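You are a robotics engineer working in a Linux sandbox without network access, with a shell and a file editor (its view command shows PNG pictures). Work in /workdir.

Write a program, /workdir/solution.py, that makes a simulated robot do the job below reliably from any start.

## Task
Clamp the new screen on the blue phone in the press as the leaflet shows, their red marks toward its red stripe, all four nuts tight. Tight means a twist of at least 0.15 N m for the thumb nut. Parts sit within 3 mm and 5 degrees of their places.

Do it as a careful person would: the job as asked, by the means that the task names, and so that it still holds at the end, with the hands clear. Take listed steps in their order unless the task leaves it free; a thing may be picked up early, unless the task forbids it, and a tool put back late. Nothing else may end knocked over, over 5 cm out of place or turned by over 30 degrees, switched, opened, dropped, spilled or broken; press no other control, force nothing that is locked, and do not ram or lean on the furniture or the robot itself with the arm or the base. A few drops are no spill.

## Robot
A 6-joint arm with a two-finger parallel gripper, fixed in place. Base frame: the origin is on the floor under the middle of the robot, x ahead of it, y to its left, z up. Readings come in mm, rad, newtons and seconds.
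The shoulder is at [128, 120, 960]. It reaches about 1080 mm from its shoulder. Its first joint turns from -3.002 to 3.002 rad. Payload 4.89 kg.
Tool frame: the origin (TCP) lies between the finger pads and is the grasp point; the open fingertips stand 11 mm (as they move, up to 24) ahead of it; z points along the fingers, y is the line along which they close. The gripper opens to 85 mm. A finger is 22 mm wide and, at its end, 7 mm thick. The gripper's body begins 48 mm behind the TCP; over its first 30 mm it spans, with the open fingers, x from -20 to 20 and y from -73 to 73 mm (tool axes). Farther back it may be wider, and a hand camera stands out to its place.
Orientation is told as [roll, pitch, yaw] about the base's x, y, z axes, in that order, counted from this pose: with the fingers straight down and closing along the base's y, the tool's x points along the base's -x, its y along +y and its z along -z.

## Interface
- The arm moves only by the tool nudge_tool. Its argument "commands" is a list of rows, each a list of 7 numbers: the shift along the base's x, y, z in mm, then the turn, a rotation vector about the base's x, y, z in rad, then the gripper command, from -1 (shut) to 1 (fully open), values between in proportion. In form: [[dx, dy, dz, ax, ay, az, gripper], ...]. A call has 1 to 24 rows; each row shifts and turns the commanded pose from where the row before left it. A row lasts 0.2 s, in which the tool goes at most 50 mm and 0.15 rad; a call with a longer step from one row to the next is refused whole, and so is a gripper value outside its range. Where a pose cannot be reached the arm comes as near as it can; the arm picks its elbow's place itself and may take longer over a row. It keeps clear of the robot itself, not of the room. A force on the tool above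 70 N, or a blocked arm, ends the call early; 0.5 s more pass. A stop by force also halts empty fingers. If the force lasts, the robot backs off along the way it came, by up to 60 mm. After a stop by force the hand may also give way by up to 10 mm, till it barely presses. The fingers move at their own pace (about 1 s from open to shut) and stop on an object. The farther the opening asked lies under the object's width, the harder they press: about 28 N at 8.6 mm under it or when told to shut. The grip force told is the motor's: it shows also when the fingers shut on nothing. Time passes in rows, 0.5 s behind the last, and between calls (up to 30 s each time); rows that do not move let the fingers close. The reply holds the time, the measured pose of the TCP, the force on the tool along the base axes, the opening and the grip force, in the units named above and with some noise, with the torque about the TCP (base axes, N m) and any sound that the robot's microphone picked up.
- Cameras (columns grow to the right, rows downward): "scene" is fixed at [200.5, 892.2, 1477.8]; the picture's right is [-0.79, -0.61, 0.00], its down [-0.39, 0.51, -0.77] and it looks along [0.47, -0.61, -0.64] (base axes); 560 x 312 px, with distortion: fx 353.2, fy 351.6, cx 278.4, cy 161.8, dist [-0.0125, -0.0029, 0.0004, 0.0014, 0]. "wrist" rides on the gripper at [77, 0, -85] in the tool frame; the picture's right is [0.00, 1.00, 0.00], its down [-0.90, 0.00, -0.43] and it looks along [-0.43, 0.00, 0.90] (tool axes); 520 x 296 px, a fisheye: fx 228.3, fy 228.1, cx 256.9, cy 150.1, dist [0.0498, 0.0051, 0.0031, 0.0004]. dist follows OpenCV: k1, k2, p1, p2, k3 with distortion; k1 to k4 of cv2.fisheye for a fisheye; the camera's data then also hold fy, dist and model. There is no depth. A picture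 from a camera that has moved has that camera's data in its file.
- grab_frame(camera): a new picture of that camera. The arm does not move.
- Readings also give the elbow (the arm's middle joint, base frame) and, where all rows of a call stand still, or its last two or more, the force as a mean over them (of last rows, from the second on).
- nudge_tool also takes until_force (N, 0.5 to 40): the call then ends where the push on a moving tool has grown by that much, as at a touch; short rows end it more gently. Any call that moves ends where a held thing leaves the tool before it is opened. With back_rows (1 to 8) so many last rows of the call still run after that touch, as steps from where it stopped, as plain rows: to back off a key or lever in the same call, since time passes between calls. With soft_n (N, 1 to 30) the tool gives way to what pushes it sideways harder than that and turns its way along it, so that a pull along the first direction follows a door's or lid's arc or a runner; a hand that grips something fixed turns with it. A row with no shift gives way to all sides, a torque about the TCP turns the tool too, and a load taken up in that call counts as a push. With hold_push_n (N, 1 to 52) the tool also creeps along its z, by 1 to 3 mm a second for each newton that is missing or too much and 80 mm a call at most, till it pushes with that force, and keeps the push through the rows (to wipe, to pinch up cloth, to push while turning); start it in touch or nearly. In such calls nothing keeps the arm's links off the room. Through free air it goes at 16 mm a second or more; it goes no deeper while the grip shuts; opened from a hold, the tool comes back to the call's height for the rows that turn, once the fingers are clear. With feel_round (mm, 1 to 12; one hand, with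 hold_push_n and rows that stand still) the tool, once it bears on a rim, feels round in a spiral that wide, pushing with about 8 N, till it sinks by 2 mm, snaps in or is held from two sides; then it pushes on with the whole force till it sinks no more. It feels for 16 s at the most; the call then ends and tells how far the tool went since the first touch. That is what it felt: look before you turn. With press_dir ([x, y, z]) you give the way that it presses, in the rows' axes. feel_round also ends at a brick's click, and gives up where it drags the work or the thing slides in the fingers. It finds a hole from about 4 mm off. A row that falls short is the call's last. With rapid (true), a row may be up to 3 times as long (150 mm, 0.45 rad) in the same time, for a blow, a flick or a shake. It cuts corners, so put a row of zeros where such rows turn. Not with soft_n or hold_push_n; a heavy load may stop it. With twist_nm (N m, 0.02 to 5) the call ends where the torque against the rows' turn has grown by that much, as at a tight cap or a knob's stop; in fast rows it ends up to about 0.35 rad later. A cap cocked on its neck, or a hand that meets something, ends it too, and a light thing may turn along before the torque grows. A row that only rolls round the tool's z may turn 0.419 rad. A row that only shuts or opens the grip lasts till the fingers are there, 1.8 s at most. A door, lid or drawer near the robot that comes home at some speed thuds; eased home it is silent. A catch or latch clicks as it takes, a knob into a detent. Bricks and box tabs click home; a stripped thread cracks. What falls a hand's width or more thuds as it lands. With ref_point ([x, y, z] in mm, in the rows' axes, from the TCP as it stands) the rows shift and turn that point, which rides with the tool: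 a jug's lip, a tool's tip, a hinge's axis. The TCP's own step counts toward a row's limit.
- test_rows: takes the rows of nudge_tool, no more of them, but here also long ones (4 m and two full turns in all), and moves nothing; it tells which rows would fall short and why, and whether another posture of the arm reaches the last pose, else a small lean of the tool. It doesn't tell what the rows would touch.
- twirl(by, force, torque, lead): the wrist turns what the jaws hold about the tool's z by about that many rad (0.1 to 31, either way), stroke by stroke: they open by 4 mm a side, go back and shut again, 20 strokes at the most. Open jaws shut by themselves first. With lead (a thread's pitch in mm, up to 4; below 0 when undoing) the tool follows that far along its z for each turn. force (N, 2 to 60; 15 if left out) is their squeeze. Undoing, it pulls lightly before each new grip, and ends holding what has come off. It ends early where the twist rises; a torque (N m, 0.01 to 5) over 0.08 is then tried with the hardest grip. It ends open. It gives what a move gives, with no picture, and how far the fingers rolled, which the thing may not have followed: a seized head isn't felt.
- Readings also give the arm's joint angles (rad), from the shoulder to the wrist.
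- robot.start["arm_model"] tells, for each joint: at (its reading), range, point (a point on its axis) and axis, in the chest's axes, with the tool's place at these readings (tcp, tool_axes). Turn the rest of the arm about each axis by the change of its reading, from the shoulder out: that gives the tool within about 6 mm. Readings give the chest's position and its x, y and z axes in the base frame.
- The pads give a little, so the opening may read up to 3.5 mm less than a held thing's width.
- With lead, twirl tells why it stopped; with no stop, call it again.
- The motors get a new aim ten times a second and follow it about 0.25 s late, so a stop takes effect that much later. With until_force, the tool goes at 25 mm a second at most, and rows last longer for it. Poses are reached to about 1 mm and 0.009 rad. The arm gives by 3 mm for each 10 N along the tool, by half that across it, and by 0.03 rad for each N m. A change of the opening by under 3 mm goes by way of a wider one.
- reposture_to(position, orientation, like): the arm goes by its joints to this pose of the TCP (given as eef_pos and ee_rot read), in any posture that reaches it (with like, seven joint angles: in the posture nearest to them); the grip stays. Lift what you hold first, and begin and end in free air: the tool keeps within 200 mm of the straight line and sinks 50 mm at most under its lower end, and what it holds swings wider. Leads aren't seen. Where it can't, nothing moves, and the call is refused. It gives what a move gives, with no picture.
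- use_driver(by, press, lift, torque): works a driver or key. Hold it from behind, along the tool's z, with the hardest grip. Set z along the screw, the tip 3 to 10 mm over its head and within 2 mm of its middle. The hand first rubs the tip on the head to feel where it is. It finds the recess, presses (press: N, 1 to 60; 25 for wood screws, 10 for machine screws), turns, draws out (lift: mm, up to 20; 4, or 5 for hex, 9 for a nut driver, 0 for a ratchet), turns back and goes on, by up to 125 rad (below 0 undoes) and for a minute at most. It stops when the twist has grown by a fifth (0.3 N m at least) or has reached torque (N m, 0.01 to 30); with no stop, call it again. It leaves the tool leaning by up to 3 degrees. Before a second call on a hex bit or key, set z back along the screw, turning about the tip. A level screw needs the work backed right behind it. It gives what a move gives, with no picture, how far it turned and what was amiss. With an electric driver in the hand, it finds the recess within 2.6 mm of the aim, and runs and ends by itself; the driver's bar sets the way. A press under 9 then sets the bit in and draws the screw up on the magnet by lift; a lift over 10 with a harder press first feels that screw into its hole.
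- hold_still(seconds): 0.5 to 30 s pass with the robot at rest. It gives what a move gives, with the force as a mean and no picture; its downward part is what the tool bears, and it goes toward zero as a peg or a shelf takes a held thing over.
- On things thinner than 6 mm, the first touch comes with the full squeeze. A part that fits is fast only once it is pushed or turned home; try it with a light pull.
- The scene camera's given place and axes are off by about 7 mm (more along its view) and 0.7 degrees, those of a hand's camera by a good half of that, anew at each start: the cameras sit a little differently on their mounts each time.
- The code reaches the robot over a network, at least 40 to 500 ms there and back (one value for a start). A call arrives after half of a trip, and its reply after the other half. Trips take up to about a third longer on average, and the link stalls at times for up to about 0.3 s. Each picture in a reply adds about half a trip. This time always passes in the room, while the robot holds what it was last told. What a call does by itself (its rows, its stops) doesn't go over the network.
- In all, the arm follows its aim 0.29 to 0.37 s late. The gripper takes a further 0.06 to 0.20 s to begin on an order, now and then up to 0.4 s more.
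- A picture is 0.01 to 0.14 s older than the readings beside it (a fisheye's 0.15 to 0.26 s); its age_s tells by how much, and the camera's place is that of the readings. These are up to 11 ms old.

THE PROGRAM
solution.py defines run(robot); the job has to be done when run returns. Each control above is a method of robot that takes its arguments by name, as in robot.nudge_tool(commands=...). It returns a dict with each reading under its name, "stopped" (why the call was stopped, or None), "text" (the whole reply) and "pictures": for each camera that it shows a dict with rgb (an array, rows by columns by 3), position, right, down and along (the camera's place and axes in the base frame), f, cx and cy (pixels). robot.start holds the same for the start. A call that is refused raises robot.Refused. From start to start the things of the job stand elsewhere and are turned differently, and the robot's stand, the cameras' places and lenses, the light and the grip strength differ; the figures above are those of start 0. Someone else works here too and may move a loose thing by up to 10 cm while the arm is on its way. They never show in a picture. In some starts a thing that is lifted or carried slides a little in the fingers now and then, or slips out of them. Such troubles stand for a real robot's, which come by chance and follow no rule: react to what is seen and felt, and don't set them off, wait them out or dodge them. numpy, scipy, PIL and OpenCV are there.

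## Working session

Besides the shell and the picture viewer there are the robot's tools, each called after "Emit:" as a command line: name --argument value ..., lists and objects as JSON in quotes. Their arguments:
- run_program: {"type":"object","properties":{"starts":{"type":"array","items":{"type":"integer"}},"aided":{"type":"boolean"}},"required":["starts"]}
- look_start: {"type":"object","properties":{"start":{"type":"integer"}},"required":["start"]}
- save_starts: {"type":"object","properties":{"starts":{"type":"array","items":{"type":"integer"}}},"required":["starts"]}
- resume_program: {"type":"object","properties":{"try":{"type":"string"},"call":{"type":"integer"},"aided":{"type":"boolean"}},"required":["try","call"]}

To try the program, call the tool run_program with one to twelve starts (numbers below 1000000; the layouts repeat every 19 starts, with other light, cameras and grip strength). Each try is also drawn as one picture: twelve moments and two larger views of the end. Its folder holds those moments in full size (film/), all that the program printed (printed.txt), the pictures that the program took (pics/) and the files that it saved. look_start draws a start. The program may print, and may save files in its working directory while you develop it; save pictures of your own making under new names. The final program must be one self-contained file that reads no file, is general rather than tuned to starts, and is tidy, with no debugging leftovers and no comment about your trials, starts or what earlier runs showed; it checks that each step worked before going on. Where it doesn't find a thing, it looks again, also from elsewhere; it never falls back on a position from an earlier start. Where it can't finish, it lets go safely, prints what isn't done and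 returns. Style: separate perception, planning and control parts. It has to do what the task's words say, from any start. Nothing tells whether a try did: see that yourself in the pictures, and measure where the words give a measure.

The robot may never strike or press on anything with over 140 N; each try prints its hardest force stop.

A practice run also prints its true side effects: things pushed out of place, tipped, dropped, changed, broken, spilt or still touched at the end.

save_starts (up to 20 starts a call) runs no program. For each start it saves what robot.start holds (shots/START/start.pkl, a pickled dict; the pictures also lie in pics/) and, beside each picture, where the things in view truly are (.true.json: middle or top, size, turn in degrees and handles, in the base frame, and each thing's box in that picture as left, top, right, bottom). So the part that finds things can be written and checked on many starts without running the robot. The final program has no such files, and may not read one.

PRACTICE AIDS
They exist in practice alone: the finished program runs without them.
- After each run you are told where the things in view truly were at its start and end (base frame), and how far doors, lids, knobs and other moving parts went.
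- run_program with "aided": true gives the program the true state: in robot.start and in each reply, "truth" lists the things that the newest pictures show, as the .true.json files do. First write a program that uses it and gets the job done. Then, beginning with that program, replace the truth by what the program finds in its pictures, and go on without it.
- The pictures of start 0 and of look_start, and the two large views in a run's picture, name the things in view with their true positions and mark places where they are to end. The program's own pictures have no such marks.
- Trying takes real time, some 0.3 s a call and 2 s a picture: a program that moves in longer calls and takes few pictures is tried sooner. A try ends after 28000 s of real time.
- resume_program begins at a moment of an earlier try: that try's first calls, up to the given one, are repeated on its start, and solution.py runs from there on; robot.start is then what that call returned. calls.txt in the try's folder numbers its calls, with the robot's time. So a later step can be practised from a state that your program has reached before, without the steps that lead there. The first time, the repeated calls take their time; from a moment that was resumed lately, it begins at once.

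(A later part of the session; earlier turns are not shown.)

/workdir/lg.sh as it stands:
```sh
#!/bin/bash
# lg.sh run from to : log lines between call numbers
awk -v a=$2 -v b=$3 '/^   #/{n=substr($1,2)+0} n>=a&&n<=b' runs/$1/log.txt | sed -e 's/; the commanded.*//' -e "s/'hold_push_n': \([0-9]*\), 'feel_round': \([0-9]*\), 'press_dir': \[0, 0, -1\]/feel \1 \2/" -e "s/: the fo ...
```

Emit:
run_program --starts '[41,42,43,44,45,46,47,48,49,50,51,52]'

```text
start 41: the program ran to its end; ended at 1711 s after 729 calls; force stops 0; side effects: none; picture: runs/014_start41/film.png
truly, at the start (base frame, mm): blue phone middle [616.0, 503.0, 756.0], turned -92.0 degrees; new screen middle [619.0, 595.0, 753.0], turned -92.0 degrees; yellow rubber pad middle [770.0, 498.0, 754.0], turned -92.0 degrees; pressure plate middle [773.0, 590.0, 756.0], turned -92.0 degrees; clamp bar middle [772.0, 166.0, 744.0], turned -86.0 degrees; clamp bar middle [832.0, 202.0, 744.0], turned -88.0 degrees; corner stop middle [565.0, 351.0, 749.0], turned 162.0 degrees; nylon washer middle [723.0, 246.0, 754.0], turned -90.0 degrees; corner stop middle [608.0, 161.0, 749.0], turned -43.0 degrees; nylon washer middle [723.0, 200.0, 754.0], turned -90.0 degrees; corner stop middle [568.0, 267.0, 749.0], turned -106.0 degrees; nylon washer middle [723.0, 154.0, 754.0], turned -90.0 degrees; corner stop middle [560.0, 88.0, 749.0], turned 80.0 degrees; nylon washer middle [723.0, 108.0, 754.0], turned -90.0 degrees; thumb nut middle [641.0, 88.0, 748.0], turned -102.0 degrees; thumb nut middle [641.0, 218.0, 748.0], turned -127.0 degrees
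truly, at the end (base frame, mm): blue phone middle [718.0, 356.0, 755.0], turned -90.0 degrees; yellow rubber pad middle [718.0, 354.0, 764.0], turned -90.0 degrees; pressure plate middle [718.0, 354.0, 771.0], turned -90.0 degrees; clamp bar middle [688.0, 354.0, 779.0], turned -90.0 degrees; clamp bar middle [748.0, 354.0, 779.0], turned -90.0 degrees; corner stop middle [785.0, 386.0, 761.0], turned 179.0 degrees; corner stop middle [652.0, 324.0, 762.0], turned -2.0 degrees; corner stop middle [651.0, 386.0, 761.0], turned -90.0 degrees; corner stop middle [784.0, 324.0, 762.0], turned 92.0 degrees; thumb nut middle [748.0, 403.0, 796.0], turned -123.0 degrees; thumb nut middle [688.0, 307.0, 796.0], turned -147.0 degrees; thumb nut middle [688.0, 403.0, 796.0], turned 13.0 degrees; thumb nut middle [748.0, 307.0, 796.0], turned -88.0 degrees; press parts mat middle [694.0, 547.0, 746.0], turned -92.0 degrees; washer mat middle [723.0, 177.0, 746.0], turned -90.0 degrees; screen press leaflet middle [932.0, 355.0, 885.0], turned -90.0 degrees
#234 Looking again: the rubber pad isn't in the fingers
#729 The screen is clamped and all four nuts are tight.

start 42: the program ran to its end; ended at 1883 s after 803 calls; force stops 0; side effects: none; picture: runs/014_start42/film.png
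truly, at the start (base frame, mm): blue phone middle [676.0, 399.0, 756.0], turned -91.0 degrees; new screen middle [678.0, 491.0, 753.0], turned -91.0 degrees; yellow rubber pad middle [830.0, 396.0, 754.0], turned -91.0 degrees; pressure plate middle [831.0, 488.0, 756.0], turned -91.0 degrees; clamp bar middle [863.0, 118.0, 744.0], turned -117.0 degrees; clamp bar middle [924.0, -2.0, 744.0], turned -25.0 degrees; corner stop middle [716.0, 15.0, 749.0], turned -15.0 degrees; nylon washer middle [783.0, 161.0, 754.0], turned -96.0 degrees; corner stop middle [642.0, 254.0, 749.0], turned -137.0 degrees; nylon washer middle [778.0, 115.0, 754.0], turned -96.0 degrees; corner stop middle [648.0, 32.0, 749.0], turned -96.0 degrees; nylon washer middle [773.0, 70.0, 754.0], turned -96.0 degrees; corner stop middle [633.0, 138.0, 749.0], turned -155.0 degrees; nylon washer middle [768.0, 24.0, 754.0], turned -96.0 degrees; thumb nut middle [701.0, 143.0, 748.0], turned 164.0 degrees; thumb nut middle [710.0, 87.0, 748.0], turned -3.0 degrees
truly, at the end (base frame, mm): blue phone middle [768.0, 255.0, 755.0], turned -90.0 degrees; new screen middle [768.0, 255.0, 761.0], turned -91.0 degrees; yellow rubber pad middle [768.0, 255.0, 764.0], turned -90.0 degrees; pressure plate middle [768.0, 256.0, 771.0], turned -90.0 degrees; clamp bar middle [798.0, 255.0, 779.0], turned -90.0 degrees; clamp bar middle [739.0, 255.0, 779.0], turned 90.0 degrees; corner stop middle [701.0, 224.0, 761.0], turned 0.0 degrees; corner stop middle [701.0, 286.0, 761.0], turned -90.0 degrees; corner stop middle [835.0, 286.0, 762.0], turned 179.0 degrees; corner stop middle [835.0, 224.0, 761.0], turned 91.0 degrees; thumb nut middle [738.0, 303.0, 796.0], turned 148.0 degrees; thumb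 nut middle [798.0, 303.0, 796.0], turned -27.0 degrees; thumb nut middle [798.0, 207.0, 796.0], turned -121.0 degrees; thumb nut middle [738.0, 207.0, 796.0], turned 157.0 degrees; press parts mat middle [754.0, 444.0, 746.0], turned -91.0 degrees; washer mat middle [776.0, 93.0, 746.0], turned -96.0 degrees
#128 Looking again: the corner stop isn't in the fingers
#238 Looking again: the blue phone isn't in the fingers
#499 Looking again: the washer doesn't show in its seat
#803 The screen is clamped and all four nuts are tight.

start 43: the program ran to its end; ended at 1736 s after 775 calls; force stops 0; side effects: none; picture: runs/014_start43/film.png
truly, at the start (base frame, mm): blue phone middle [579.0, 562.0, 756.0], turned -90.0 degrees; new screen middle [579.0, 654.0, 753.0], turned -90.0 degrees; yellow rubber pad middle [733.0, 564.0, 754.0], turned -90.0 degrees; pressure plate middle [733.0, 656.0, 756.0], turned -90.0 degrees; clamp bar middle [737.0, 284.0, 744.0], turned -84.0 degrees; clamp bar middle [782.0, 285.0, 744.0], turned -91.0 degrees; corner stop middle [873.0, 192.0, 749.0], turned 2.0 degrees; nylon washer middle [678.0, 327.0, 754.0], turned -93.0 degrees; corner stop middle [516.0, 194.0, 749.0], turned 172.0 degrees; nylon washer middle [676.0, 281.0, 754.0], turned -93.0 degrees; corner stop middle [544.0, 478.0, 749.0], turned -163.0 degrees; nylon washer middle [673.0, 235.0, 754.0], turned -93.0 degrees; corner stop middle [534.0, 312.0, 749.0], turned -15.0 degrees; nylon washer middle [671.0, 189.0, 754.0], turned -93.0 degrees; thumb nut middle [608.0, 322.0, 748.0], turned -109.0 degrees; thumb nut middle [552.0, 389.0, 748.0], turned 175.0 degrees
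truly, at the end (base frame, mm): blue phone middle [668.0, 455.0, 755.0], turned -89.0 degrees; new screen middle [668.0, 456.0, 761.0], turned -90.0 degrees; yellow rubber pad middle [668.0, 455.0, 764.0], turned -91.0 degrees; pressure plate middle [668.0, 455.0, 771.0], turned -90.0 degrees; clamp bar middle [638.0, 456.0, 779.0], turned -90.0 degrees; clamp bar middle [697.0, 455.0, 779.0], turned 90.0 degrees; corner stop middle [602.0, 486.0, 761.0], turned -88.0 degrees; corner stop middle [735.0, 424.0, 761.0], turned 90.0 degrees; corner stop middle [735.0, 486.0, 761.0], turned 179.0 degrees; corner stop middle [602.0, 424.0, 761.0], turned -2.0 degrees; thumb nut middle [638.0, 503.0, 796.0], turned -114.0 degrees; thumb nut middle [698.0, 407.0, 796.0], turned 119.0 degrees; thumb nut middle [638.0, 407.0, 796.0], turned 177.0 degrees; thumb nut middle [698.0, 503.0, 796.0], turned -114.0 degrees; press parts mat middle [656.0, 609.0, 746.0], turned -90.0 degrees; washer mat middle [675.0, 258.0, 746.0], turned -93.0 degrees
#272 Looking again: the pressure plate doesn't show in its seat
#313 Looking again: stopped in row 5: the force on the tool changed by as much as was asked; the commanded pose now
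#547 Looking again: the thumb nut isn't in the fingers
#775 The screen is clamped and all four nuts are tight.

start 44: the program ran to its end; ended at 1556 s after 669 calls; force stops 0; side effects: none; picture: runs/014_start44/film.png
truly, at the start (base frame, mm): blue phone middle [685.0, 544.0, 756.0], turned -90.0 degrees; new screen middle [685.0, 636.0, 753.0], turned -90.0 degrees; yellow rubber pad middle [839.0, 544.0, 754.0], turned -90.0 degrees; pressure plate middle [839.0, 636.0, 756.0], turned -90.0 degrees; clamp bar middle [838.0, 204.0, 744.0], turned -91.0 degrees; clamp bar middle [882.0, 235.0, 744.0], turned -91.0 degrees; corner stop middle [624.0, 293.0, 749.0], turned 92.0 degrees; nylon washer middle [762.0, 292.0, 754.0], turned -87.0 degrees; corner stop middle [612.0, 199.0, 749.0], turned -84.0 degrees; nylon washer middle [765.0, 246.0, 754.0], turned -87.0 degrees; corner stop middle [624.0, 355.0, 749.0], turned 0.0 degrees; nylon washer middle [767.0, 200.0, 754.0], turned -87.0 degrees; corner stop middle [694.0, 156.0, 749.0], turned -176.0 degrees; nylon washer middle [770.0, 154.0, 754.0], turned -87.0 degrees; thumb nut middle [593.0, 463.0, 748.0], turned -170.0 degrees; thumb nut middle [875.0, 325.0, 748.0], turned -127.0 degrees
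truly, at the end (base frame, mm): blue phone middle [768.0, 405.0, 755.0], turned -90.0 degrees; yellow rubber pad middle [768.0, 404.0, 764.0], turned -90.0 degrees; pressure plate middle [768.0, 405.0, 771.0], turned -90.0 degrees; clamp bar middle [739.0, 405.0, 779.0], turned 90.0 degrees; clamp bar middle [798.0, 406.0, 779.0], turned 90.0 degrees; corner stop middle [701.0, 436.0, 761.0], turned -90.0 degrees; corner stop middle [701.0, 374.0, 761.0], turned 1.0 degrees; corner stop middle [835.0, 436.0, 761.0], turned -180.0 degrees; thumb nut middle [798.0, 453.0, 796.0], turned 173.0 degrees; thumb nut middle [738.0, 453.0, 796.0], turned -115.0 degrees; thumb nut middle [738.0, 357.0, 796.0], turned -6.0 degrees; thumb nut middle [798.0, 357.0, 796.0], turned 85.0 degrees; press parts mat middle [762.0, 590.0, 746.0], turned -90.0 degrees; washer mat middle [766.0, 223.0, 746.0], turned -87.0 degrees; screen press leaflet middle [982.0, 405.0, 885.0], turned -90.0 degrees; fresh battery middle [793.0, 750.0, 754.0], turned -90.0 degrees
#236 Looking again: the pressure plate isn't in the fingers
#669 The screen is clamped and all four nuts are tight.

start 45: the program ran to its end; ended at 1886 s after 714 calls; force stops 0; side effects: none; picture: runs/014_start45/film.png
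truly, at the start (base frame, mm): blue phone middle [574.0, 419.0, 756.0], turned -84.0 degrees; new screen middle [565.0, 511.0, 753.0], turned -84.0 degrees; yellow rubber pad middle [728.0, 434.0, 754.0], turned -84.0 degrees; pressure plate middle [719.0, 526.0, 756.0], turned -84.0 degrees; clamp bar middle [726.0, 88.0, 744.0], turned -86.0 degrees; clamp bar middle [782.0, 135.0, 744.0], turned -91.0 degrees; corner stop middle [815.0, 38.0, 749.0], turned 133.0 degrees; nylon washer middle [673.0, 196.0, 754.0], turned -90.0 degrees; corner stop middle [725.0, 211.0, 749.0], turned -34.0 degrees; nylon washer middle [673.0, 150.0, 754.0], turned -90.0 degrees; corner stop middle [534.0, 66.0, 749.0], turned 20.0 degrees; nylon washer middle [673.0, 104.0, 754.0], turned -90.0 degrees; corner stop middle [576.0, 115.0, 749.0], turned -87.0 degrees; nylon washer middle [673.0, 58.0, 754.0], turned -90.0 degrees; thumb nut middle [626.0, 177.0, 748.0], turned -91.0 degrees; thumb nut middle [583.0, 71.0, 748.0], turned 86.0 degrees
truly, at the end (base frame, mm): blue phone middle [668.0, 305.0, 755.0], turned -90.0 degrees; yellow rubber pad middle [668.0, 304.0, 764.0], turned -90.0 degrees; pressure plate middle [667.0, 306.0, 771.0], turned -90.0 degrees; clamp bar middle [638.0, 305.0, 779.0], turned -90.0 degrees; clamp bar middle [698.0, 306.0, 779.0], turned 90.0 degrees; corner stop middle [735.0, 274.0, 761.0], turned 90.0 degrees; corner stop middle [601.0, 336.0, 762.0], turned -90.0 degrees; corner stop middle [601.0, 274.0, 761.0], turned 0.0 degrees; corner stop middle [735.0, 336.0, 762.0], turned 179.0 degrees; thumb nut middle [638.0, 257.0, 796.0], turned -125.0 degrees; thumb nut middle [698.0, 353.0, 796.0], turned 67.0 degrees; thumb nut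 middle [638.0, 353.0, 796.0], turned -54.0 degrees; thumb nut middle [698.0, 257.0, 796.0], turned -144.0 degrees; press parts mat middle [646.0, 473.0, 746.0], turned -84.0 degrees; washer mat middle [673.0, 127.0, 746.0], turned -90.0 degrees; screen press leaflet middle [882.0, 305.0, 885.0], turned -90.0 degrees
#236 Looking again: the rubber pad isn't in the fingers
#310 Looking again: the clamp bar isn't in the fingers
#714 The screen is clamped and all four nuts are tight.

start 46: the program ran to its end; ended at 1659 s after 672 calls; force stops 0; side effects: none; picture: runs/014_start46/film.png
truly, at the start (base frame, mm): blue phone middle [735.0, 444.0, 756.0], turned -90.0 degrees; new screen middle [735.0, 536.0, 753.0], turned -90.0 degrees; yellow rubber pad middle [889.0, 444.0, 754.0], turned -90.0 degrees; pressure plate middle [889.0, 536.0, 756.0], turned -90.0 degrees; clamp bar middle [887.0, 136.0, 744.0], turned -96.0 degrees; clamp bar middle [932.0, 156.0, 744.0], turned -88.0 degrees; corner stop middle [729.0, 219.0, 749.0], turned 98.0 degrees; nylon washer middle [827.0, 216.0, 754.0], turned -100.0 degrees; corner stop middle [681.0, 30.0, 749.0], turned -164.0 degrees; nylon washer middle [818.0, 171.0, 754.0], turned -100.0 degrees; corner stop middle [680.0, 230.0, 749.0], turned 63.0 degrees; nylon washer middle [810.0, 126.0, 754.0], turned -100.0 degrees; corner stop middle [712.0, 105.0, 749.0], turned -47.0 degrees; nylon washer middle [802.0, 80.0, 754.0], turned -100.0 degrees; thumb nut middle [931.0, 358.0, 748.0], turned -165.0 degrees; thumb nut middle [681.0, 328.0, 748.0], turned -59.0 degrees
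truly, at the end (base frame, mm): blue phone middle [819.0, 306.0, 755.0], turned -90.0 degrees; pressure plate middle [818.0, 305.0, 771.0], turned -90.0 degrees; clamp bar middle [847.0, 304.0, 779.0], turned 90.0 degrees; clamp bar middle [788.0, 305.0, 779.0], turned -90.0 degrees; corner stop middle [751.0, 275.0, 761.0], turned 1.0 degrees; corner stop middle [885.0, 336.0, 761.0], turned 180.0 degrees; corner stop middle [885.0, 275.0, 761.0], turned 88.0 degrees; corner stop middle [751.0, 336.0, 761.0], turned -89.0 degrees; thumb nut middle [788.0, 353.0, 796.0], turned 180.0 degrees; thumb nut middle [848.0, 257.0, 796.0], turned -86.0 degrees; thumb nut middle [788.0, 257.0, 796.0], turned -158.0 degrees; thumb nut middle [848.0, 353.0, 796.0], turned -179.0 degrees; press parts mat middle [812.0, 490.0, 746.0], turned -90.0 degrees; washer mat middle [814.0, 148.0, 746.0], turned -100.0 degrees; screen press leaflet middle [1032.0, 305.0, 885.0], turned -90.0 degrees; fresh battery middle [843.0, 650.0, 754.0], turned -90.0 degrees
#257 Looking again: the pressure plate doesn't show in its seat
#672 The screen is clamped and all four nuts are tight.

start 47: the program ran to its end; ended at 1564 s after 645 calls; force stops 0; side effects: none; picture: runs/014_start47/film.png
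truly, at the start (base frame, mm): blue phone middle [659.0, 542.0, 756.0], turned -97.0 degrees; new screen middle [670.0, 634.0, 753.0], turned -97.0 degrees; yellow rubber pad middle [812.0, 524.0, 754.0], turned -97.0 degrees; pressure plate middle [823.0, 615.0, 756.0], turned -97.0 degrees; clamp bar middle [834.0, 257.0, 744.0], turned -86.0 degrees; clamp bar middle [882.0, 244.0, 744.0], turned -89.0 degrees; corner stop middle [693.0, 258.0, 749.0], turned 5.0 degrees; nylon washer middle [759.0, 272.0, 754.0], turned -83.0 degrees; corner stop middle [597.0, 198.0, 749.0], turned -69.0 degrees; nylon washer middle [765.0, 226.0, 754.0], turned -83.0 degrees; corner stop middle [854.0, 141.0, 749.0], turned 165.0 degrees; nylon washer middle [770.0, 181.0, 754.0], turned -83.0 degrees; corner stop middle [633.0, 252.0, 749.0], turned -149.0 degrees; nylon washer middle [775.0, 135.0, 754.0], turned -83.0 degrees; thumb nut middle [679.0, 120.0, 748.0], turned -116.0 degrees; thumb nut middle [677.0, 319.0, 748.0], turned 63.0 degrees
truly, at the end (base frame, mm): blue phone middle [768.0, 406.0, 755.0], turned -90.0 degrees; new screen middle [769.0, 406.0, 761.0], turned -90.0 degrees; yellow rubber pad middle [768.0, 404.0, 764.0], turned -90.0 degrees; pressure plate middle [768.0, 405.0, 771.0], turned -90.0 degrees; clamp bar middle [738.0, 406.0, 779.0], turned -90.0 degrees; clamp bar middle [797.0, 406.0, 779.0], turned -90.0 degrees; corner stop middle [702.0, 374.0, 761.0], turned -2.0 degrees; corner stop middle [702.0, 436.0, 761.0], turned -88.0 degrees; corner stop middle [835.0, 374.0, 761.0], turned 90.0 degrees; corner stop middle [835.0, 436.0, 761.0], turned 180.0 degrees; thumb nut middle [798.0, 453.0, 796.0], turned -128.0 degrees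; thumb nut middle [738.0, 453.0, 796.0], turned -51.0 degrees; thumb nut middle [798.0, 357.0, 796.0], turned -115.0 degrees; thumb nut middle [738.0, 357.0, 796.0], turned 85.0 degrees; press parts mat middle [741.0, 579.0, 746.0], turned -97.0 degrees; washer mat middle [767.0, 203.0, 746.0], turned -83.0 degrees
#645 The screen is clamped and all four nuts are tight.

start 48: the program ran to its end; ended at 793 s after 461 calls; force stops 0; side effects: none; picture: runs/014_start48/film.png
truly, at the start (base frame, mm): blue phone middle [611.0, 451.0, 756.0], turned -91.0 degrees; new screen middle [612.0, 543.0, 753.0], turned -91.0 degrees; yellow rubber pad middle [765.0, 449.0, 754.0], turned -91.0 degrees; pressure plate middle [766.0, 541.0, 756.0], turned -91.0 degrees; clamp bar middle [779.0, 83.0, 744.0], turned -81.0 degrees; clamp bar middle [833.0, 128.0, 744.0], turned -83.0 degrees; corner stop middle [646.0, 179.0, 749.0], turned 155.0 degrees; nylon washer middle [709.0, 201.0, 754.0], turned -84.0 degrees; corner stop middle [579.0, 91.0, 749.0], turned -110.0 degrees; nylon washer middle [714.0, 155.0, 754.0], turned -84.0 degrees; corner stop middle [652.0, 49.0, 749.0], turned -94.0 degrees; nylon washer middle [719.0, 109.0, 754.0], turned -84.0 degrees; corner stop middle [776.0, 226.0, 749.0], turned 20.0 degrees; nylon washer middle [724.0, 63.0, 754.0], turned -84.0 degrees; thumb nut middle [582.0, 329.0, 748.0], turned -30.0 degrees; thumb nut middle [641.0, 102.0, 748.0], turned 37.0 degrees
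truly, at the end (base frame, mm): blue phone middle [685.0, 390.0, 753.0], turned -101.0 degrees; new screen middle [612.0, 543.0, 753.0], turned -91.0 degrees; yellow rubber pad middle [765.0, 449.0, 754.0], turned -91.0 degrees; pressure plate middle [766.0, 541.0, 756.0], turned -91.0 degrees; clamp bar middle [779.0, 83.0, 744.0], turned -81.0 degrees; clamp bar middle [833.0, 128.0, 744.0], turned -83.0 degrees; corner stop middle [784.0, 335.0, 761.0], turned -180.0 degrees; nylon washer middle [709.0, 201.0, 754.0], turned -84.0 degrees; corner stop middle [652.0, 335.0, 761.0], turned -91.0 degrees; nylon washer middle [714.0, 155.0, 754.0], turned -84.0 degrees; corner stop middle [652.0, 274.0, 761.0], turned 1.0 degrees; nylon washer middle [719.0, 109.0, 754.0], turned -84.0 degrees; corner stop middle [784.0, 274.0, 761.0], turned 90.0 degrees; nylon washer middle [724.0, 63.0, 754.0], turned -84.0 degrees; thumb nut middle [582.0, 329.0, 748.0], turned -30.0 degrees; thumb nut middle [641.0, 102.0, 748.0], turned 37.0 degrees
#171 Looking again: the blue phone isn't in the fingers
#207 Looking again: no blue phone can be taken
#243 Looking again: no blue phone can be taken
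#279 Looking again: no blue phone can be taken
#315 Looking again: no blue phone can be taken
#351 Looking again: no blue phone can be taken
#387 Looking again: no blue phone can be taken
#423 Looking again: no blue phone can be taken
#459 Stopped: a blue phone couldn't be mounted
#461 Not done: mounting a blue phone, mounting a new screen, mounting a rubber pad, mounting a pressure plate, moun

start 49: the program ran to its end; ended at 806 s after 486 calls; force stops 0; side effects: none; picture: runs/014_start49/film.png
truly, at the start (base frame, mm): blue phone middle [658.0, 454.0, 756.0], turned -89.0 degrees; new screen middle [656.0, 546.0, 753.0], turned -89.0 degrees; yellow rubber pad middle [812.0, 457.0, 754.0], turned -89.0 degrees; pressure plate middle [810.0, 549.0, 756.0], turned -89.0 degrees; clamp bar middle [827.0, 79.0, 744.0], turned -98.0 degrees; clamp bar middle [880.0, 125.0, 744.0], turned -94.0 degrees; corner stop middle [646.0, 257.0, 749.0], turned 28.0 degrees; nylon washer middle [767.0, 185.0, 754.0], turned -88.0 degrees; corner stop middle [687.0, 84.0, 749.0], turned -171.0 degrees; nylon washer middle [768.0, 139.0, 754.0], turned -88.0 degrees; corner stop middle [676.0, 139.0, 749.0], turned -120.0 degrees; nylon washer middle [769.0, 93.0, 754.0], turned -88.0 degrees; corner stop middle [620.0, 105.0, 749.0], turned 143.0 degrees; nylon washer middle [771.0, 47.0, 754.0], turned -88.0 degrees; thumb nut middle [829.0, 192.0, 748.0], turned -103.0 degrees; thumb nut middle [626.0, 347.0, 748.0], turned -121.0 degrees
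truly, at the end (base frame, mm): blue phone middle [767.0, 305.0, 756.0], turned -90.0 degrees; yellow rubber pad middle [769.0, 306.0, 765.0], turned -90.0 degrees; pressure plate middle [764.0, 305.0, 773.0], turned -89.0 degrees; clamp bar middle [738.0, 305.0, 782.0], turned 90.0 degrees; clamp bar middle [798.0, 306.0, 781.0], turned 90.0 degrees; corner stop middle [701.0, 275.0, 761.0], turned 2.0 degrees; nylon washer middle [798.0, 353.0, 787.0], turned -90.0 degrees; corner stop middle [835.0, 336.0, 761.0], turned 179.0 degrees; nylon washer middle [738.0, 258.0, 789.0], turned -61.0 degrees; corner stop middle [701.0, 335.0, 761.0], turned -91.0 degrees; nylon washer middle [737.0, 348.0, 793.0], turned -73.0 degrees; corner stop middle [835.0, 274.0, 761.0], turned 90.0 degrees; nylon washer middle [798.0, 257.0, 787.0], turned -67.0 degrees; thumb nut middle [829.0, 192.0, 748.0], turned -103.0 degrees; thumb nut middle [626.0, 347.0, 748.0], turned -121.0 degrees; thumb nut middle [606.0, 271.0, 748.0], turned -28.0 degrees
#385 Looking again: the washer doesn't show in its seat
#482 Looking again: the washer isn't in the fingers
#484 Stopped: stopped in row 1: the held thing left the tool; the commanded pose is now the measured one
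#486 Not done: mounting a washer, mounting a thumb nut, mounting a thumb nut, mounting a thumb nut, mounting a thum

start 50: the program ran to its end; ended at 1623 s after 676 calls; force stops 0; side effects: none; picture: runs/014_start50/film.png
truly, at the start (base frame, mm): blue phone middle [625.0, 436.0, 756.0], turned -88.0 degrees; new screen middle [622.0, 528.0, 753.0], turned -88.0 degrees; yellow rubber pad middle [779.0, 440.0, 754.0], turned -88.0 degrees; pressure plate middle [776.0, 532.0, 756.0], turned -88.0 degrees; clamp bar middle [777.0, 128.0, 744.0], turned -90.0 degrees; clamp bar middle [876.0, 40.0, 744.0], turned 173.0 degrees; corner stop middle [627.0, 164.0, 749.0], turned -70.0 degrees; nylon washer middle [714.0, 197.0, 754.0], turned -90.0 degrees; corner stop middle [560.0, 301.0, 749.0], turned 86.0 degrees; nylon washer middle [714.0, 151.0, 754.0], turned -90.0 degrees; corner stop middle [589.0, 230.0, 749.0], turned 20.0 degrees; nylon washer middle [715.0, 105.0, 754.0], turned -90.0 degrees; corner stop middle [560.0, 137.0, 749.0], turned 121.0 degrees; nylon washer middle [715.0, 59.0, 754.0], turned -90.0 degrees; thumb nut middle [654.0, 81.0, 748.0], turned -60.0 degrees; thumb nut middle [833.0, 341.0, 748.0], turned -59.0 degrees
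truly, at the end (base frame, mm): blue phone middle [717.0, 304.0, 755.0], turned -90.0 degrees; yellow rubber pad middle [717.0, 306.0, 764.0], turned -90.0 degrees; pressure plate middle [717.0, 304.0, 771.0], turned -90.0 degrees; clamp bar middle [688.0, 305.0, 779.0], turned 90.0 degrees; clamp bar middle [748.0, 304.0, 779.0], turned -90.0 degrees; corner stop middle [651.0, 336.0, 761.0], turned -90.0 degrees; corner stop middle [784.0, 274.0, 762.0], turned 93.0 degrees; corner stop middle [651.0, 274.0, 762.0], turned 0.0 degrees; corner stop middle [784.0, 336.0, 761.0], turned 178.0 degrees; thumb nut middle [688.0, 353.0, 796.0], turned -83.0 degrees; thumb nut middle [748.0, 257.0, 796.0], turned -89.0 degrees; thumb nut middle [688.0, 257.0, 796.0], turned -96.0 degrees; thumb nut middle [748.0, 353.0, 796.0], turned 149.0 degrees; press parts mat middle [701.0, 484.0, 746.0], turned -88.0 degrees; washer mat middle [714.0, 128.0, 746.0], turned -90.0 degrees; screen press leaflet middle [932.0, 305.0, 885.0], turned -90.0 degrees
#676 The screen is clamped and all four nuts are tight.

start 51: the program ran to its end; ended at 1586 s after 612 calls; force stops 0; side effects: none; picture: runs/014_start51/film.png
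truly, at the start (base frame, mm): blue phone middle [662.0, 428.0, 756.0], turned -86.0 degrees; new screen middle [656.0, 520.0, 753.0], turned -86.0 degrees; yellow rubber pad middle [816.0, 438.0, 754.0], turned -86.0 degrees; pressure plate middle [809.0, 530.0, 756.0], turned -86.0 degrees; clamp bar middle [828.0, 152.0, 744.0], turned -87.0 degrees; clamp bar middle [884.0, 151.0, 744.0], turned -88.0 degrees; corner stop middle [696.0, 197.0, 749.0], turned -103.0 degrees; nylon washer middle [776.0, 203.0, 754.0], turned -89.0 degrees; corner stop middle [713.0, 114.0, 749.0], turned -90.0 degrees; nylon washer middle [777.0, 157.0, 754.0], turned -89.0 degrees; corner stop middle [649.0, 271.0, 749.0], turned -22.0 degrees; nylon washer middle [778.0, 111.0, 754.0], turned -89.0 degrees; corner stop middle [653.0, 97.0, 749.0], turned 12.0 degrees; nylon washer middle [778.0, 65.0, 754.0], turned -89.0 degrees; thumb nut middle [612.0, 197.0, 748.0], turned -107.0 degrees; thumb nut middle [944.0, 57.0, 748.0], turned 168.0 degrees
truly, at the end (base frame, mm): blue phone middle [768.0, 305.0, 755.0], turned -89.0 degrees; pressure plate middle [767.0, 305.0, 771.0], turned -90.0 degrees; clamp bar middle [738.0, 305.0, 779.0], turned -90.0 degrees; clamp bar middle [797.0, 305.0, 779.0], turned -90.0 degrees; corner stop middle [835.0, 336.0, 762.0], turned 179.0 degrees; corner stop middle [701.0, 335.0, 761.0], turned -92.0 degrees; corner stop middle [701.0, 274.0, 761.0], turned 0.0 degrees; thumb nut middle [738.0, 257.0, 796.0], turned -130.0 degrees; thumb nut middle [738.0, 353.0, 796.0], turned 149.0 degrees; thumb nut middle [798.0, 353.0, 796.0], turned -66.0 degrees; thumb nut middle [798.0, 257.0, 795.0], turned 31.0 degrees; press parts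 mat middle [736.0, 479.0, 746.0], turned -86.0 degrees; washer mat middle [777.0, 134.0, 746.0], turned -89.0 degrees; screen press leaflet middle [982.0, 305.0, 885.0], turned -90.0 degrees; fresh battery middle [793.0, 650.0, 754.0], turned -90.0 degrees; battery mat middle [793.0, 650.0, 746.0], turned -90.0 degrees
#612 The screen is clamped and all four nuts are tight.

start 52: the program ran to its end; ended at 1459 s after 682 calls; force stops 0; side effects: none; picture: runs/014_start52/film.png
truly, at the start (base frame, mm): blue phone middle [713.0, 452.0, 756.0], turned -96.0 degrees; new screen middle [722.0, 544.0, 753.0], turned -96.0 degrees; yellow rubber pad middle [866.0, 436.0, 754.0], turned -96.0 degrees; pressure plate middle [876.0, 528.0, 756.0], turned -96.0 degrees; clamp bar middle [884.0, 156.0, 744.0], turned -90.0 degrees; clamp bar middle [934.0, 181.0, 744.0], turned -92.0 degrees; corner stop middle [737.0, 221.0, 749.0], turned -22.0 degrees; nylon washer middle [828.0, 180.0, 754.0], turned -88.0 degrees; corner stop middle [691.0, 152.0, 749.0], turned -109.0 degrees; nylon washer middle [829.0, 134.0, 754.0], turned -88.0 degrees; corner stop middle [930.0, 294.0, 749.0], turned 147.0 degrees; nylon washer middle [831.0, 88.0, 754.0], turned -88.0 degrees; corner stop middle [665.0, 293.0, 749.0], turned 147.0 degrees; nylon washer middle [832.0, 42.0, 754.0], turned -88.0 degrees; thumb nut middle [925.0, 14.0, 748.0], turned -150.0 degrees; thumb nut middle [668.0, 237.0, 748.0], turned 101.0 degrees
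truly, at the end (base frame, mm): blue phone middle [818.0, 306.0, 755.0], turned -90.0 degrees; yellow rubber pad middle [817.0, 305.0, 764.0], turned -90.0 degrees; pressure plate middle [818.0, 305.0, 771.0], turned -90.0 degrees; clamp bar middle [848.0, 305.0, 779.0], turned -90.0 degrees; clamp bar middle [788.0, 305.0, 779.0], turned 90.0 degrees; corner stop middle [751.0, 336.0, 762.0], turned -90.0 degrees; corner stop middle [751.0, 274.0, 761.0], turned 0.0 degrees; corner stop middle [885.0, 336.0, 761.0], turned 179.0 degrees; corner stop middle [885.0, 274.0, 761.0], turned 91.0 degrees; thumb nut middle [788.0, 257.0, 796.0], turned -176.0 degrees; thumb nut middle [788.0, 353.0, 796.0], turned 89.0 degrees; thumb nut middle [848.0, 353.0, 796.0], turned -93.0 degrees; thumb nut middle [848.0, 257.0, 796.0], turned 102.0 degrees; press parts mat middle [794.0, 490.0, 746.0], turned -96.0 degrees; washer mat middle [830.0, 111.0, 746.0], turned -88.0 degrees; screen press leaflet middle [1032.0, 305.0, 885.0], turned -90.0 degrees
#682 The screen is clamped and all four nuts are tight.
```

```bash
cd /workdir; cat > sm.sh <<'E'
#!/bin/bash
# sm.sh run from to : compact log
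./lg.sh $1 $2 $3 330 | grep -v "pic wrist\|^ [a-z ]* \[.*sup " | sed -e "s/{'until_force': \([0-9]\)}/touch\1/" -e 's/ F \[\([^]]*\)\] \[[^]]*\]/ F[\1]/' -e 's/stopped in row//' -e 's/, / /g' -e 's/\[ /[/g' -e 's/nudge/n/' -e 's/-0\. /0 /g' -e 's/ 0\. / 0 /g' | cut -c1-${4:-170}
E
chmod +x sm.sh; ./sm.sh 014_start48 160 174; echo; ./sm.sh 014_start49 215 275 | grep -v "n1 t\|SETTLE"; grep twirl runs/014_start47/log.txt | sed -e "s/F \[.*gap/gap/" | cut -c1-230 | head -30
```

```text
VERIFY corner stop [784.65 273.39 752.11] rpy [0. 0 90.07] sup 1.00 seen 1.00 moved [0.04 -0.52 0 ] 0.0
PLAN ('blue phone [610.94 449.77 752.11] rpy [0. 0 -0.66] sup 1.00 seen 1.00' 'grasp' ([0.  0  19.51]) ([0. 0 0.]) 'cost 0' 'seat' ([0. 0 0.]))
 #161 n7 t 300.8 [611.7 448.6 815.4] [0. -0.29 -0.92] F[0.0 -0.6 0.2] gap 66.0 0.1 
TRACK blue phone [611.15 449.86 752.11] rpy [0. 0 -0.63] sup 1.00 seen 1.00 moved [0.21 0.09 0 ] 0.0
 #164 n1 t 304.4 [610.5 448.6 798.9] [0.11 -0.17 -0.8 ] F[0.3 0.0 -0.4] gap 66.0 0.1 
 #165 n5 touch6 t 306.5 [612.3 449.4 774.4] [0.11 -0.17 -0.8 ] F[-0.4 0.1 -0.3] gap 66.0 0.0 
SETTLE [611.15 449.86 774.62] [0. 0 -0.63]
 #166 n1 t 307.9 [612.2 449.4 774.3] [0.11 -0.17 -0.8 ] F[0.02 -0.22 -0.09] gap 66.0 0.1 
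 #167 n1 t 309.2 [611.2 449.9 774.3] [0.11 -0.17 -0.8 ] F[-0.5 0.5 0.1] gap 66.0 0.1 
 #168 n1 t 310.6 [610.5 451.0 771.4] [0.11 -0.17 -0.8 ] F[-0.3 0.7 -0.1] gap 66.0 0.1 
 #169 n1 t 312.4 [610.7 450.9 771.6] [-0.29 0 -0.52] F[0.31 -0.24 0.09] gap 57.9 22.5 
 #170 n3 t 314.2 [610.6 450.8 786.9] [-0.23 -0.11 -0.52] F[0.7 0.1 -0.9] gap 57.9 21.7 
 #171 n10 t 317.1 [690.9 342.7 829.6] [-0.17 -0.11 0.06] F[-0.3 -0.5 1.0] gap 44.5 0.1 STOP  10: the held thing left the tool
>>> Looking again: the blue phone isn't in the fingers
 #172 n1 t 318.5 [688.7 345.0 834.5] [-0.17 0 0.06] F[0.3 0.1 0.2] gap 44.5 0.0 
 #173 n4 t 320.6 [605.0 344.8 944.2] [0.23 0 0. ] F[-1.0 -0.3 0.2] gap 44.5 0.0 
 #174 n1 t 322.5 [605.1 344.8 944.4] [0.23 0.11 0 ] F[-0.13 -0.03 -0.03] gap 85.1 0.1 

 #215 n4 {feel 10 3} t 343.6 [769.8 306.2 778.6] [-0.4 0.17 -0.17] F[-0.28 -0.25 7.54] gap 58.1 19.4 STOP  4: it sank and bears again or is held from two sides
INSERT True new screen miss [2.22 0.08 2.21] [-0.4 -0.05 -0.23]
 #217 n4 t 347.0 [770.6 306.7 797.5] [-0.4 0.17 -0.17] F[0.4 0.5 1.0] gap 66.1 0.0 
 #218 n2 t 348.2 [769.3 307.3 822.2] [-0.4 0.17 -0.17] F[0.0 -0.4 -0.1] gap 66.1 0.1 
VERIFY new screen [768.88 306.72 760.25] rpy [0. 0 -0.24] sup 0.97 seen 1.00 moved [1.07 0.71 0 ] -0.3
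PLAN ('rubber pad [811.5 458.46 752.25] rpy [0. 0 1.07] sup 0.95 seen 1.00' 'grasp' ([0.  0  19.51]) ([0. 0 0.]) 'cost 0' 'seat' ([0. 0 10.]))
 #221 n4 t 351.7 [810.6 460.8 815.1] [0.11 0.11 1.03] F[0.8 -0.2 0.2] gap 66.1 0.1 
TRACK rubber pad [811.74 457.85 752.25] rpy [0. 0 1.14] sup 1.00 seen 1.00 moved [0.24 -0.61 0 ] 0.1
 #225 n5 touch6 t 356.0 [813.3 457.1 776.0] [0.11 0.11 1.09] F[0.2 -0.9 0.0] gap 66.1 0.0 
 #230 n3 t 361.7 [811.7 457.2 787.7] [0.11 0.17 1.09] F[-0.4 -0.2 0.4] gap 57.7 19.8 
 #232 n8 t 365.3 [768.5 303.6 827.5] [0. -0.11 0.23] F[1.1 -0.3 0.3] gap 57.7 19.4 
 #233 n2 t 366.6 [769.0 305.4 804.0] [-0.29 -0.11 0.23] F[-0.2 -0.5 -0.7] gap 57.7 19.7 
INHAND rubber pad [0.3 0 -20.55] rpy [0. -0.47 -0.02] sup 1.00 seen 0.84 d [0.3 0 -1.04] [0. -0.47 -0.02]
 #236 n2 t 369.3 [767.8 304.8 794.8] [0.17 0.23 0.23] F[-0.3 0.5 -0.2] gap 57.7 19.8 
 #239 n8 touch4 t 373.1 [767.3 305.9 788.4] [-0.11 0.57 0.17] F[-0.1 0.2 -0.4] gap 57.7 19.3 STOP  6 FORCE
 #240 n4 {feel 10 3} t 382.2 [769.1 306.2 781.7] [-0.57 -0.4 -0.52] F[-0.88 0.19 7.24] gap 57.7 19.9 STOP  4: it sank and bears again or is held from two sides
INSERT True rubber pad miss [1.73 -0.02 -1.1 ] [-0.57 -0.87 -0.57]
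 #242 n4 t 385.6 [768.6 307.3 802.1] [-0.57 -0.4 -0.52] F[0.2 -0.4 0.1] gap 65.5 0.1 
 #243 n2 t 386.8 [768.9 307.4 826.5] [-0.57 -0.52 -0.52] F[0.0 0.1 -0.6] gap 65.5 0.2 
VERIFY rubber pad [768.91 307.35 762.25] rpy [0. 0 -0.05] sup 0.99 seen 1.00 moved [1.1 1.34 0 ] -0.1
PLAN ('pressure plate [809.95 549.86 752.25] rpy [0. 0 0.94] sup 0.91 seen 1.00' 'grasp' ([-2.38 0  20.7 ]) ([0. -7. 0.]) 'cost 7' 'seat' ([0. 0 15.]))
 #246 n7 t 391.4 [807.8 549.1 819.2] [0.23 -6.93 0.92] F[-0.3 0.2 0.4] gap 65.5 0.1 
TRACK pressure plate [810.84 549.93 752.25] rpy [0. 0 1.12] sup 0.97 seen 1.00 moved [0.89 0.07 0 ] 0.2
 #250 n5 touch6 t 396.6 [808.1 550.4 775.6] [0.23 -6.93 0.92] F[-0.5 -0.8 0.0] gap 65.5 0.1 
 #254 n3 t 401.4 [808.5 550.8 789.0] [0.23 -6.93 0.92] F[0.3 -0.1 -1.1] gap 58.0 19.7 
 #255 n13 t 405.0 [766.4 304.5 830.9] [0.23 -6.76 0 ] F[0.1 -0.1 -1.2] gap 58.0 19.7 
 #256 n2 t 406.2 [766.5 306.3 807.3] [0.23 -6.76 0 ] F[0.2 0.7 -1.4] gap 58.0 19.8 
INHAND pressure plate [1.49 0 -21.63] rpy [0 7.74 -0.02] sup 0.93 seen 0.84 d [1.65 0 -0.79] [0 0.74 -0.02]
 #259 n2 t 408.9 [763.8 306.5 796.0] [0.11 -7.51 0 ] F[0.0 -0.2 -1.8] gap 58.0 20.2 
 #266 n5 touch4 t 416.5 [763.5 306.9 791.1] [0.11 -7.68 0 ] F[0.0 -0.7 0.2] gap 58.0 19.5 STOP  5 FORCE
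 #267 n4 {feel 10 3} t 426.5 [761.9 302.8 789.5] [0.29 -7.16 -0.57] F[-0.37 -1.27 6.15] gap 58.0 19.7 STOP  4: it sank and bears again or is held from two sides
INSERT True pressure plate miss [-1.74 -3.14 0.97] [0.29 0.57 -0.59]
 #269 n4 t 429.3 [762.0 301.8 809.5] [0.29 -7.28 -0.57] F[-0.4 -0.6 -0.1] gap 66.6 0.0 
 #270 n2 t 430.5 [761.6 301.4 834.7] [0.29 -7.28 -0.57] F[0.4 0.9 -0.8] gap 66.6 0.0 
VERIFY pressure plate [766.31 304.3 767.25] rpy [0. 0 -0.36] sup 0.78 seen 1.00 moved [-1.5 -1.71 0 ] -0.4
PLAN ('clamp bar [826.55 79.83 740.25] rpy [0. 0 81.79] sup 0.94 seen 1.00' 'grasp' ([0.  0  24.02]) ([0. 0 0.]) 'cost 0' 'seat' ([-30. 0 23.]))
 #273 n14 t 436.4 [826.5 80.4 808.4] [0. -0.29 81.47] F[0.5 -0.7 0.7] gap 27.7 0.1 
TRACK clamp bar [826.26 80.28 740.25] rpy [0. 0 81.62] sup 0.98 seen 1.00 moved [-0.29 0.45 0 ] -0.2
   #452 twirl0 {'by': 24.0, 'torque': 0.07, 'lead': np.float64(1.0)} t 738.7 [738.0, 356.4, 819.4] [  -0.92   -0.52 -130.63] gap 38.8 0.0  {'fingers rolled': 17.977, 'strokes': 7}
   #453 twirl0 {'by': 6.023, 'torque': 0.07, 'lead': np.float64(1.0)} t 768.2 [738.0, 356.2, 818.8] [  -0.92   -0.23 -115.68] gap 38.8 0.1  {'fingers rolled': 6.021, 'strokes': 3}
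   #481 twirl0 {'by': 24.0, 'torque': 0.07, 'lead': np.float64(1.0)} t 876.8 [798.1, 453.8, 818.5] [  -0.11   -0.63 -130.92] gap 38.3 0.1  {'fingers rolled': 17.977, 'strokes': 7}
   #482 twirl0 {'by': 6.023, 'torque': 0.07, 'lead': np.float64(1.0)} t 906.2 [798.4, 453.0, 817.5] [  -0.63   -0.63 -115.79] gap 38.3 0.1  {'fingers rolled': 6.021, 'strokes': 3}
   #506 twirl0 {'by': 24.0, 'torque': 0.07, 'lead': np.float64(1.0)} t 1009.0 [797.9, 357.0, 818.1] [   0.4     0.23 -129.77] gap 38.9 0.0  {'fingers rolled': 17.977, 'strokes': 7}
   #507 twirl0 {'by': 6.023, 'torque': 0.07, 'lead': np.float64(1.0)} t 1038.5 [797.9, 357.2, 816.5] [   0.29   -0.4  -115.39] gap 38.9 0.0  {'fingers rolled': 6.021, 'strokes': 3}
   #535 twirl0 {'by': 24.0, 'torque': 0.07, 'lead': np.float64(1.0)} t 1146.1 [738.4, 453.4, 819.5] [  -0.11    0.29 -124.62] gap 38.5 0.1  {'fingers rolled': 17.628, 'strokes': 7}
   #536 twirl0 {'by': 6.372, 'torque': 0.07, 'lead': np.float64(1.0)} t 1185.5 [738.0, 452.4, 819.2] [ 0.69 -0.63 50.59] gap 38.5 0.1  {'fingers rolled': 6.37, 'strokes': 4}
   #548 twirl0 {'by': 5.0, 'torque': 0.25, 'lead': np.float64(1.0)} t 1219.5 [798.0, 453.2, 816.1] [  -0.11    0.11 -106.  ] gap 38.0 0.1  {'fingers rolled': 4.992, 'strokes': 3}
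   #556 twirl0 {'by': 5.0, 'torque': 0.25, 'lead': np.float64(1.0)} t 1251.8 [737.7, 357.8, 815.8] [   0.11    0.   -105.88] gap 38.8 0.0  {'fingers rolled': 4.992, 'strokes': 3}
   #565 twirl0 {'by': 5.0, 'torque': 0.25, 'lead': np.float64(1.0)} t 1284.8 [798.3, 357.3, 816.1] [  -0.17    0.   -105.77] gap 38.6 0.1  {'fingers rolled': 4.992, 'strokes': 3}
   #579 twirl0 {'by': 5.0, 'torque': 0.25, 'lead': np.float64(1.0)} t 1323.7 [738.1, 452.9, 816.2] [   0.11   -0.29 -105.77] gap 38.7 0.0  {'fingers rolled': 4.992, 'strokes': 3}
   #588 twirl0 {'by': 5.0, 'torque': 0.25, 'lead': np.float64(1.0)} t 1363.0 [798.0, 452.8, 817.2] [ 0.17  0.   17.02] gap 39.1 0.0 STOP the twist at the wrist rose to the torque asked for {'fingers rolled': 2.286, 'strokes': 4}
   #596 twirl0 {'by': 5.0, 'torque': 0.25, 'lead': np.float64(1.0)} t 1399.4 [738.0, 357.0, 816.4] [ 0.29  0.   46.41] gap 38.4 0.2 STOP the twist at the wrist rose to the torque asked for {'fingers rolled': 2.269, 'strokes': 4}
   #604 twirl0 {'by': 5.0, 'torque': 0.25, 'lead': np.float64(1.0)} t 1436.0 [797.6, 357.0, 816.6] [-0.11 -0.29 -5.61] gap 38.0 0.0 STOP the twist at the wrist rose to the torque asked for {'fingers rolled': 2.601, 'strokes': 4}
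   #614 twirl0 {'by': 5.0, 'torque': 0.25, 'lead': np.float64(1.0)} t 1473.5 [738.2, 453.0, 816.3] [-0.11  0.   26.7 ] gap 38.6 0.1 STOP the twist at the wrist rose to the torque asked for {'fingers rolled': 2.286, 'strokes': 4}
   #621 twirl0 {'by': 5.0, 'torque': 0.25, 'lead': np.float64(1.0)} t 1494.9 [797.6, 453.1, 816.4] [ -0.11   0.11 -11.4 ] gap 38.8 0.1 STOP the twist at the wrist rose to the torque asked for {'fingers rolled': 0.0, 'strokes': 2}
   #628 twirl0 {'by': 5.0, 'torque': 0.25, 'lead': np.float64(1.0)} t 1516.5 [738.6, 356.8, 817.2] [  0.     0.06 -18.39] gap 39.3 0.1 STOP the twist at the wrist rose to the torque asked for {'fingers rolled': 0.192, 'strokes': 2
   #635 twirl0 {'by': 5.0, 'torque': 0.25, 'lead': np.float64(1.0)} t 1538.2 [797.8, 357.1, 816.9] [ 0.   -0.23 -9.34] gap 39.0 0.0 STOP the twist at the wrist rose to the torque asked for {'fingers rolled': 0.14, 'strokes': 2}
   #642 twirl0 {'by': 5.0, 'torque': 0.25, 'lead': np.float64(1.0)} t 1559.3 [739.4, 453.1, 817.2] [ 0.   -0.11 -4.98] gap 38.4 0.1 STOP the twist at the wrist rose to the torque asked for {'fingers rolled': 0.0, 'strokes': 2}
```

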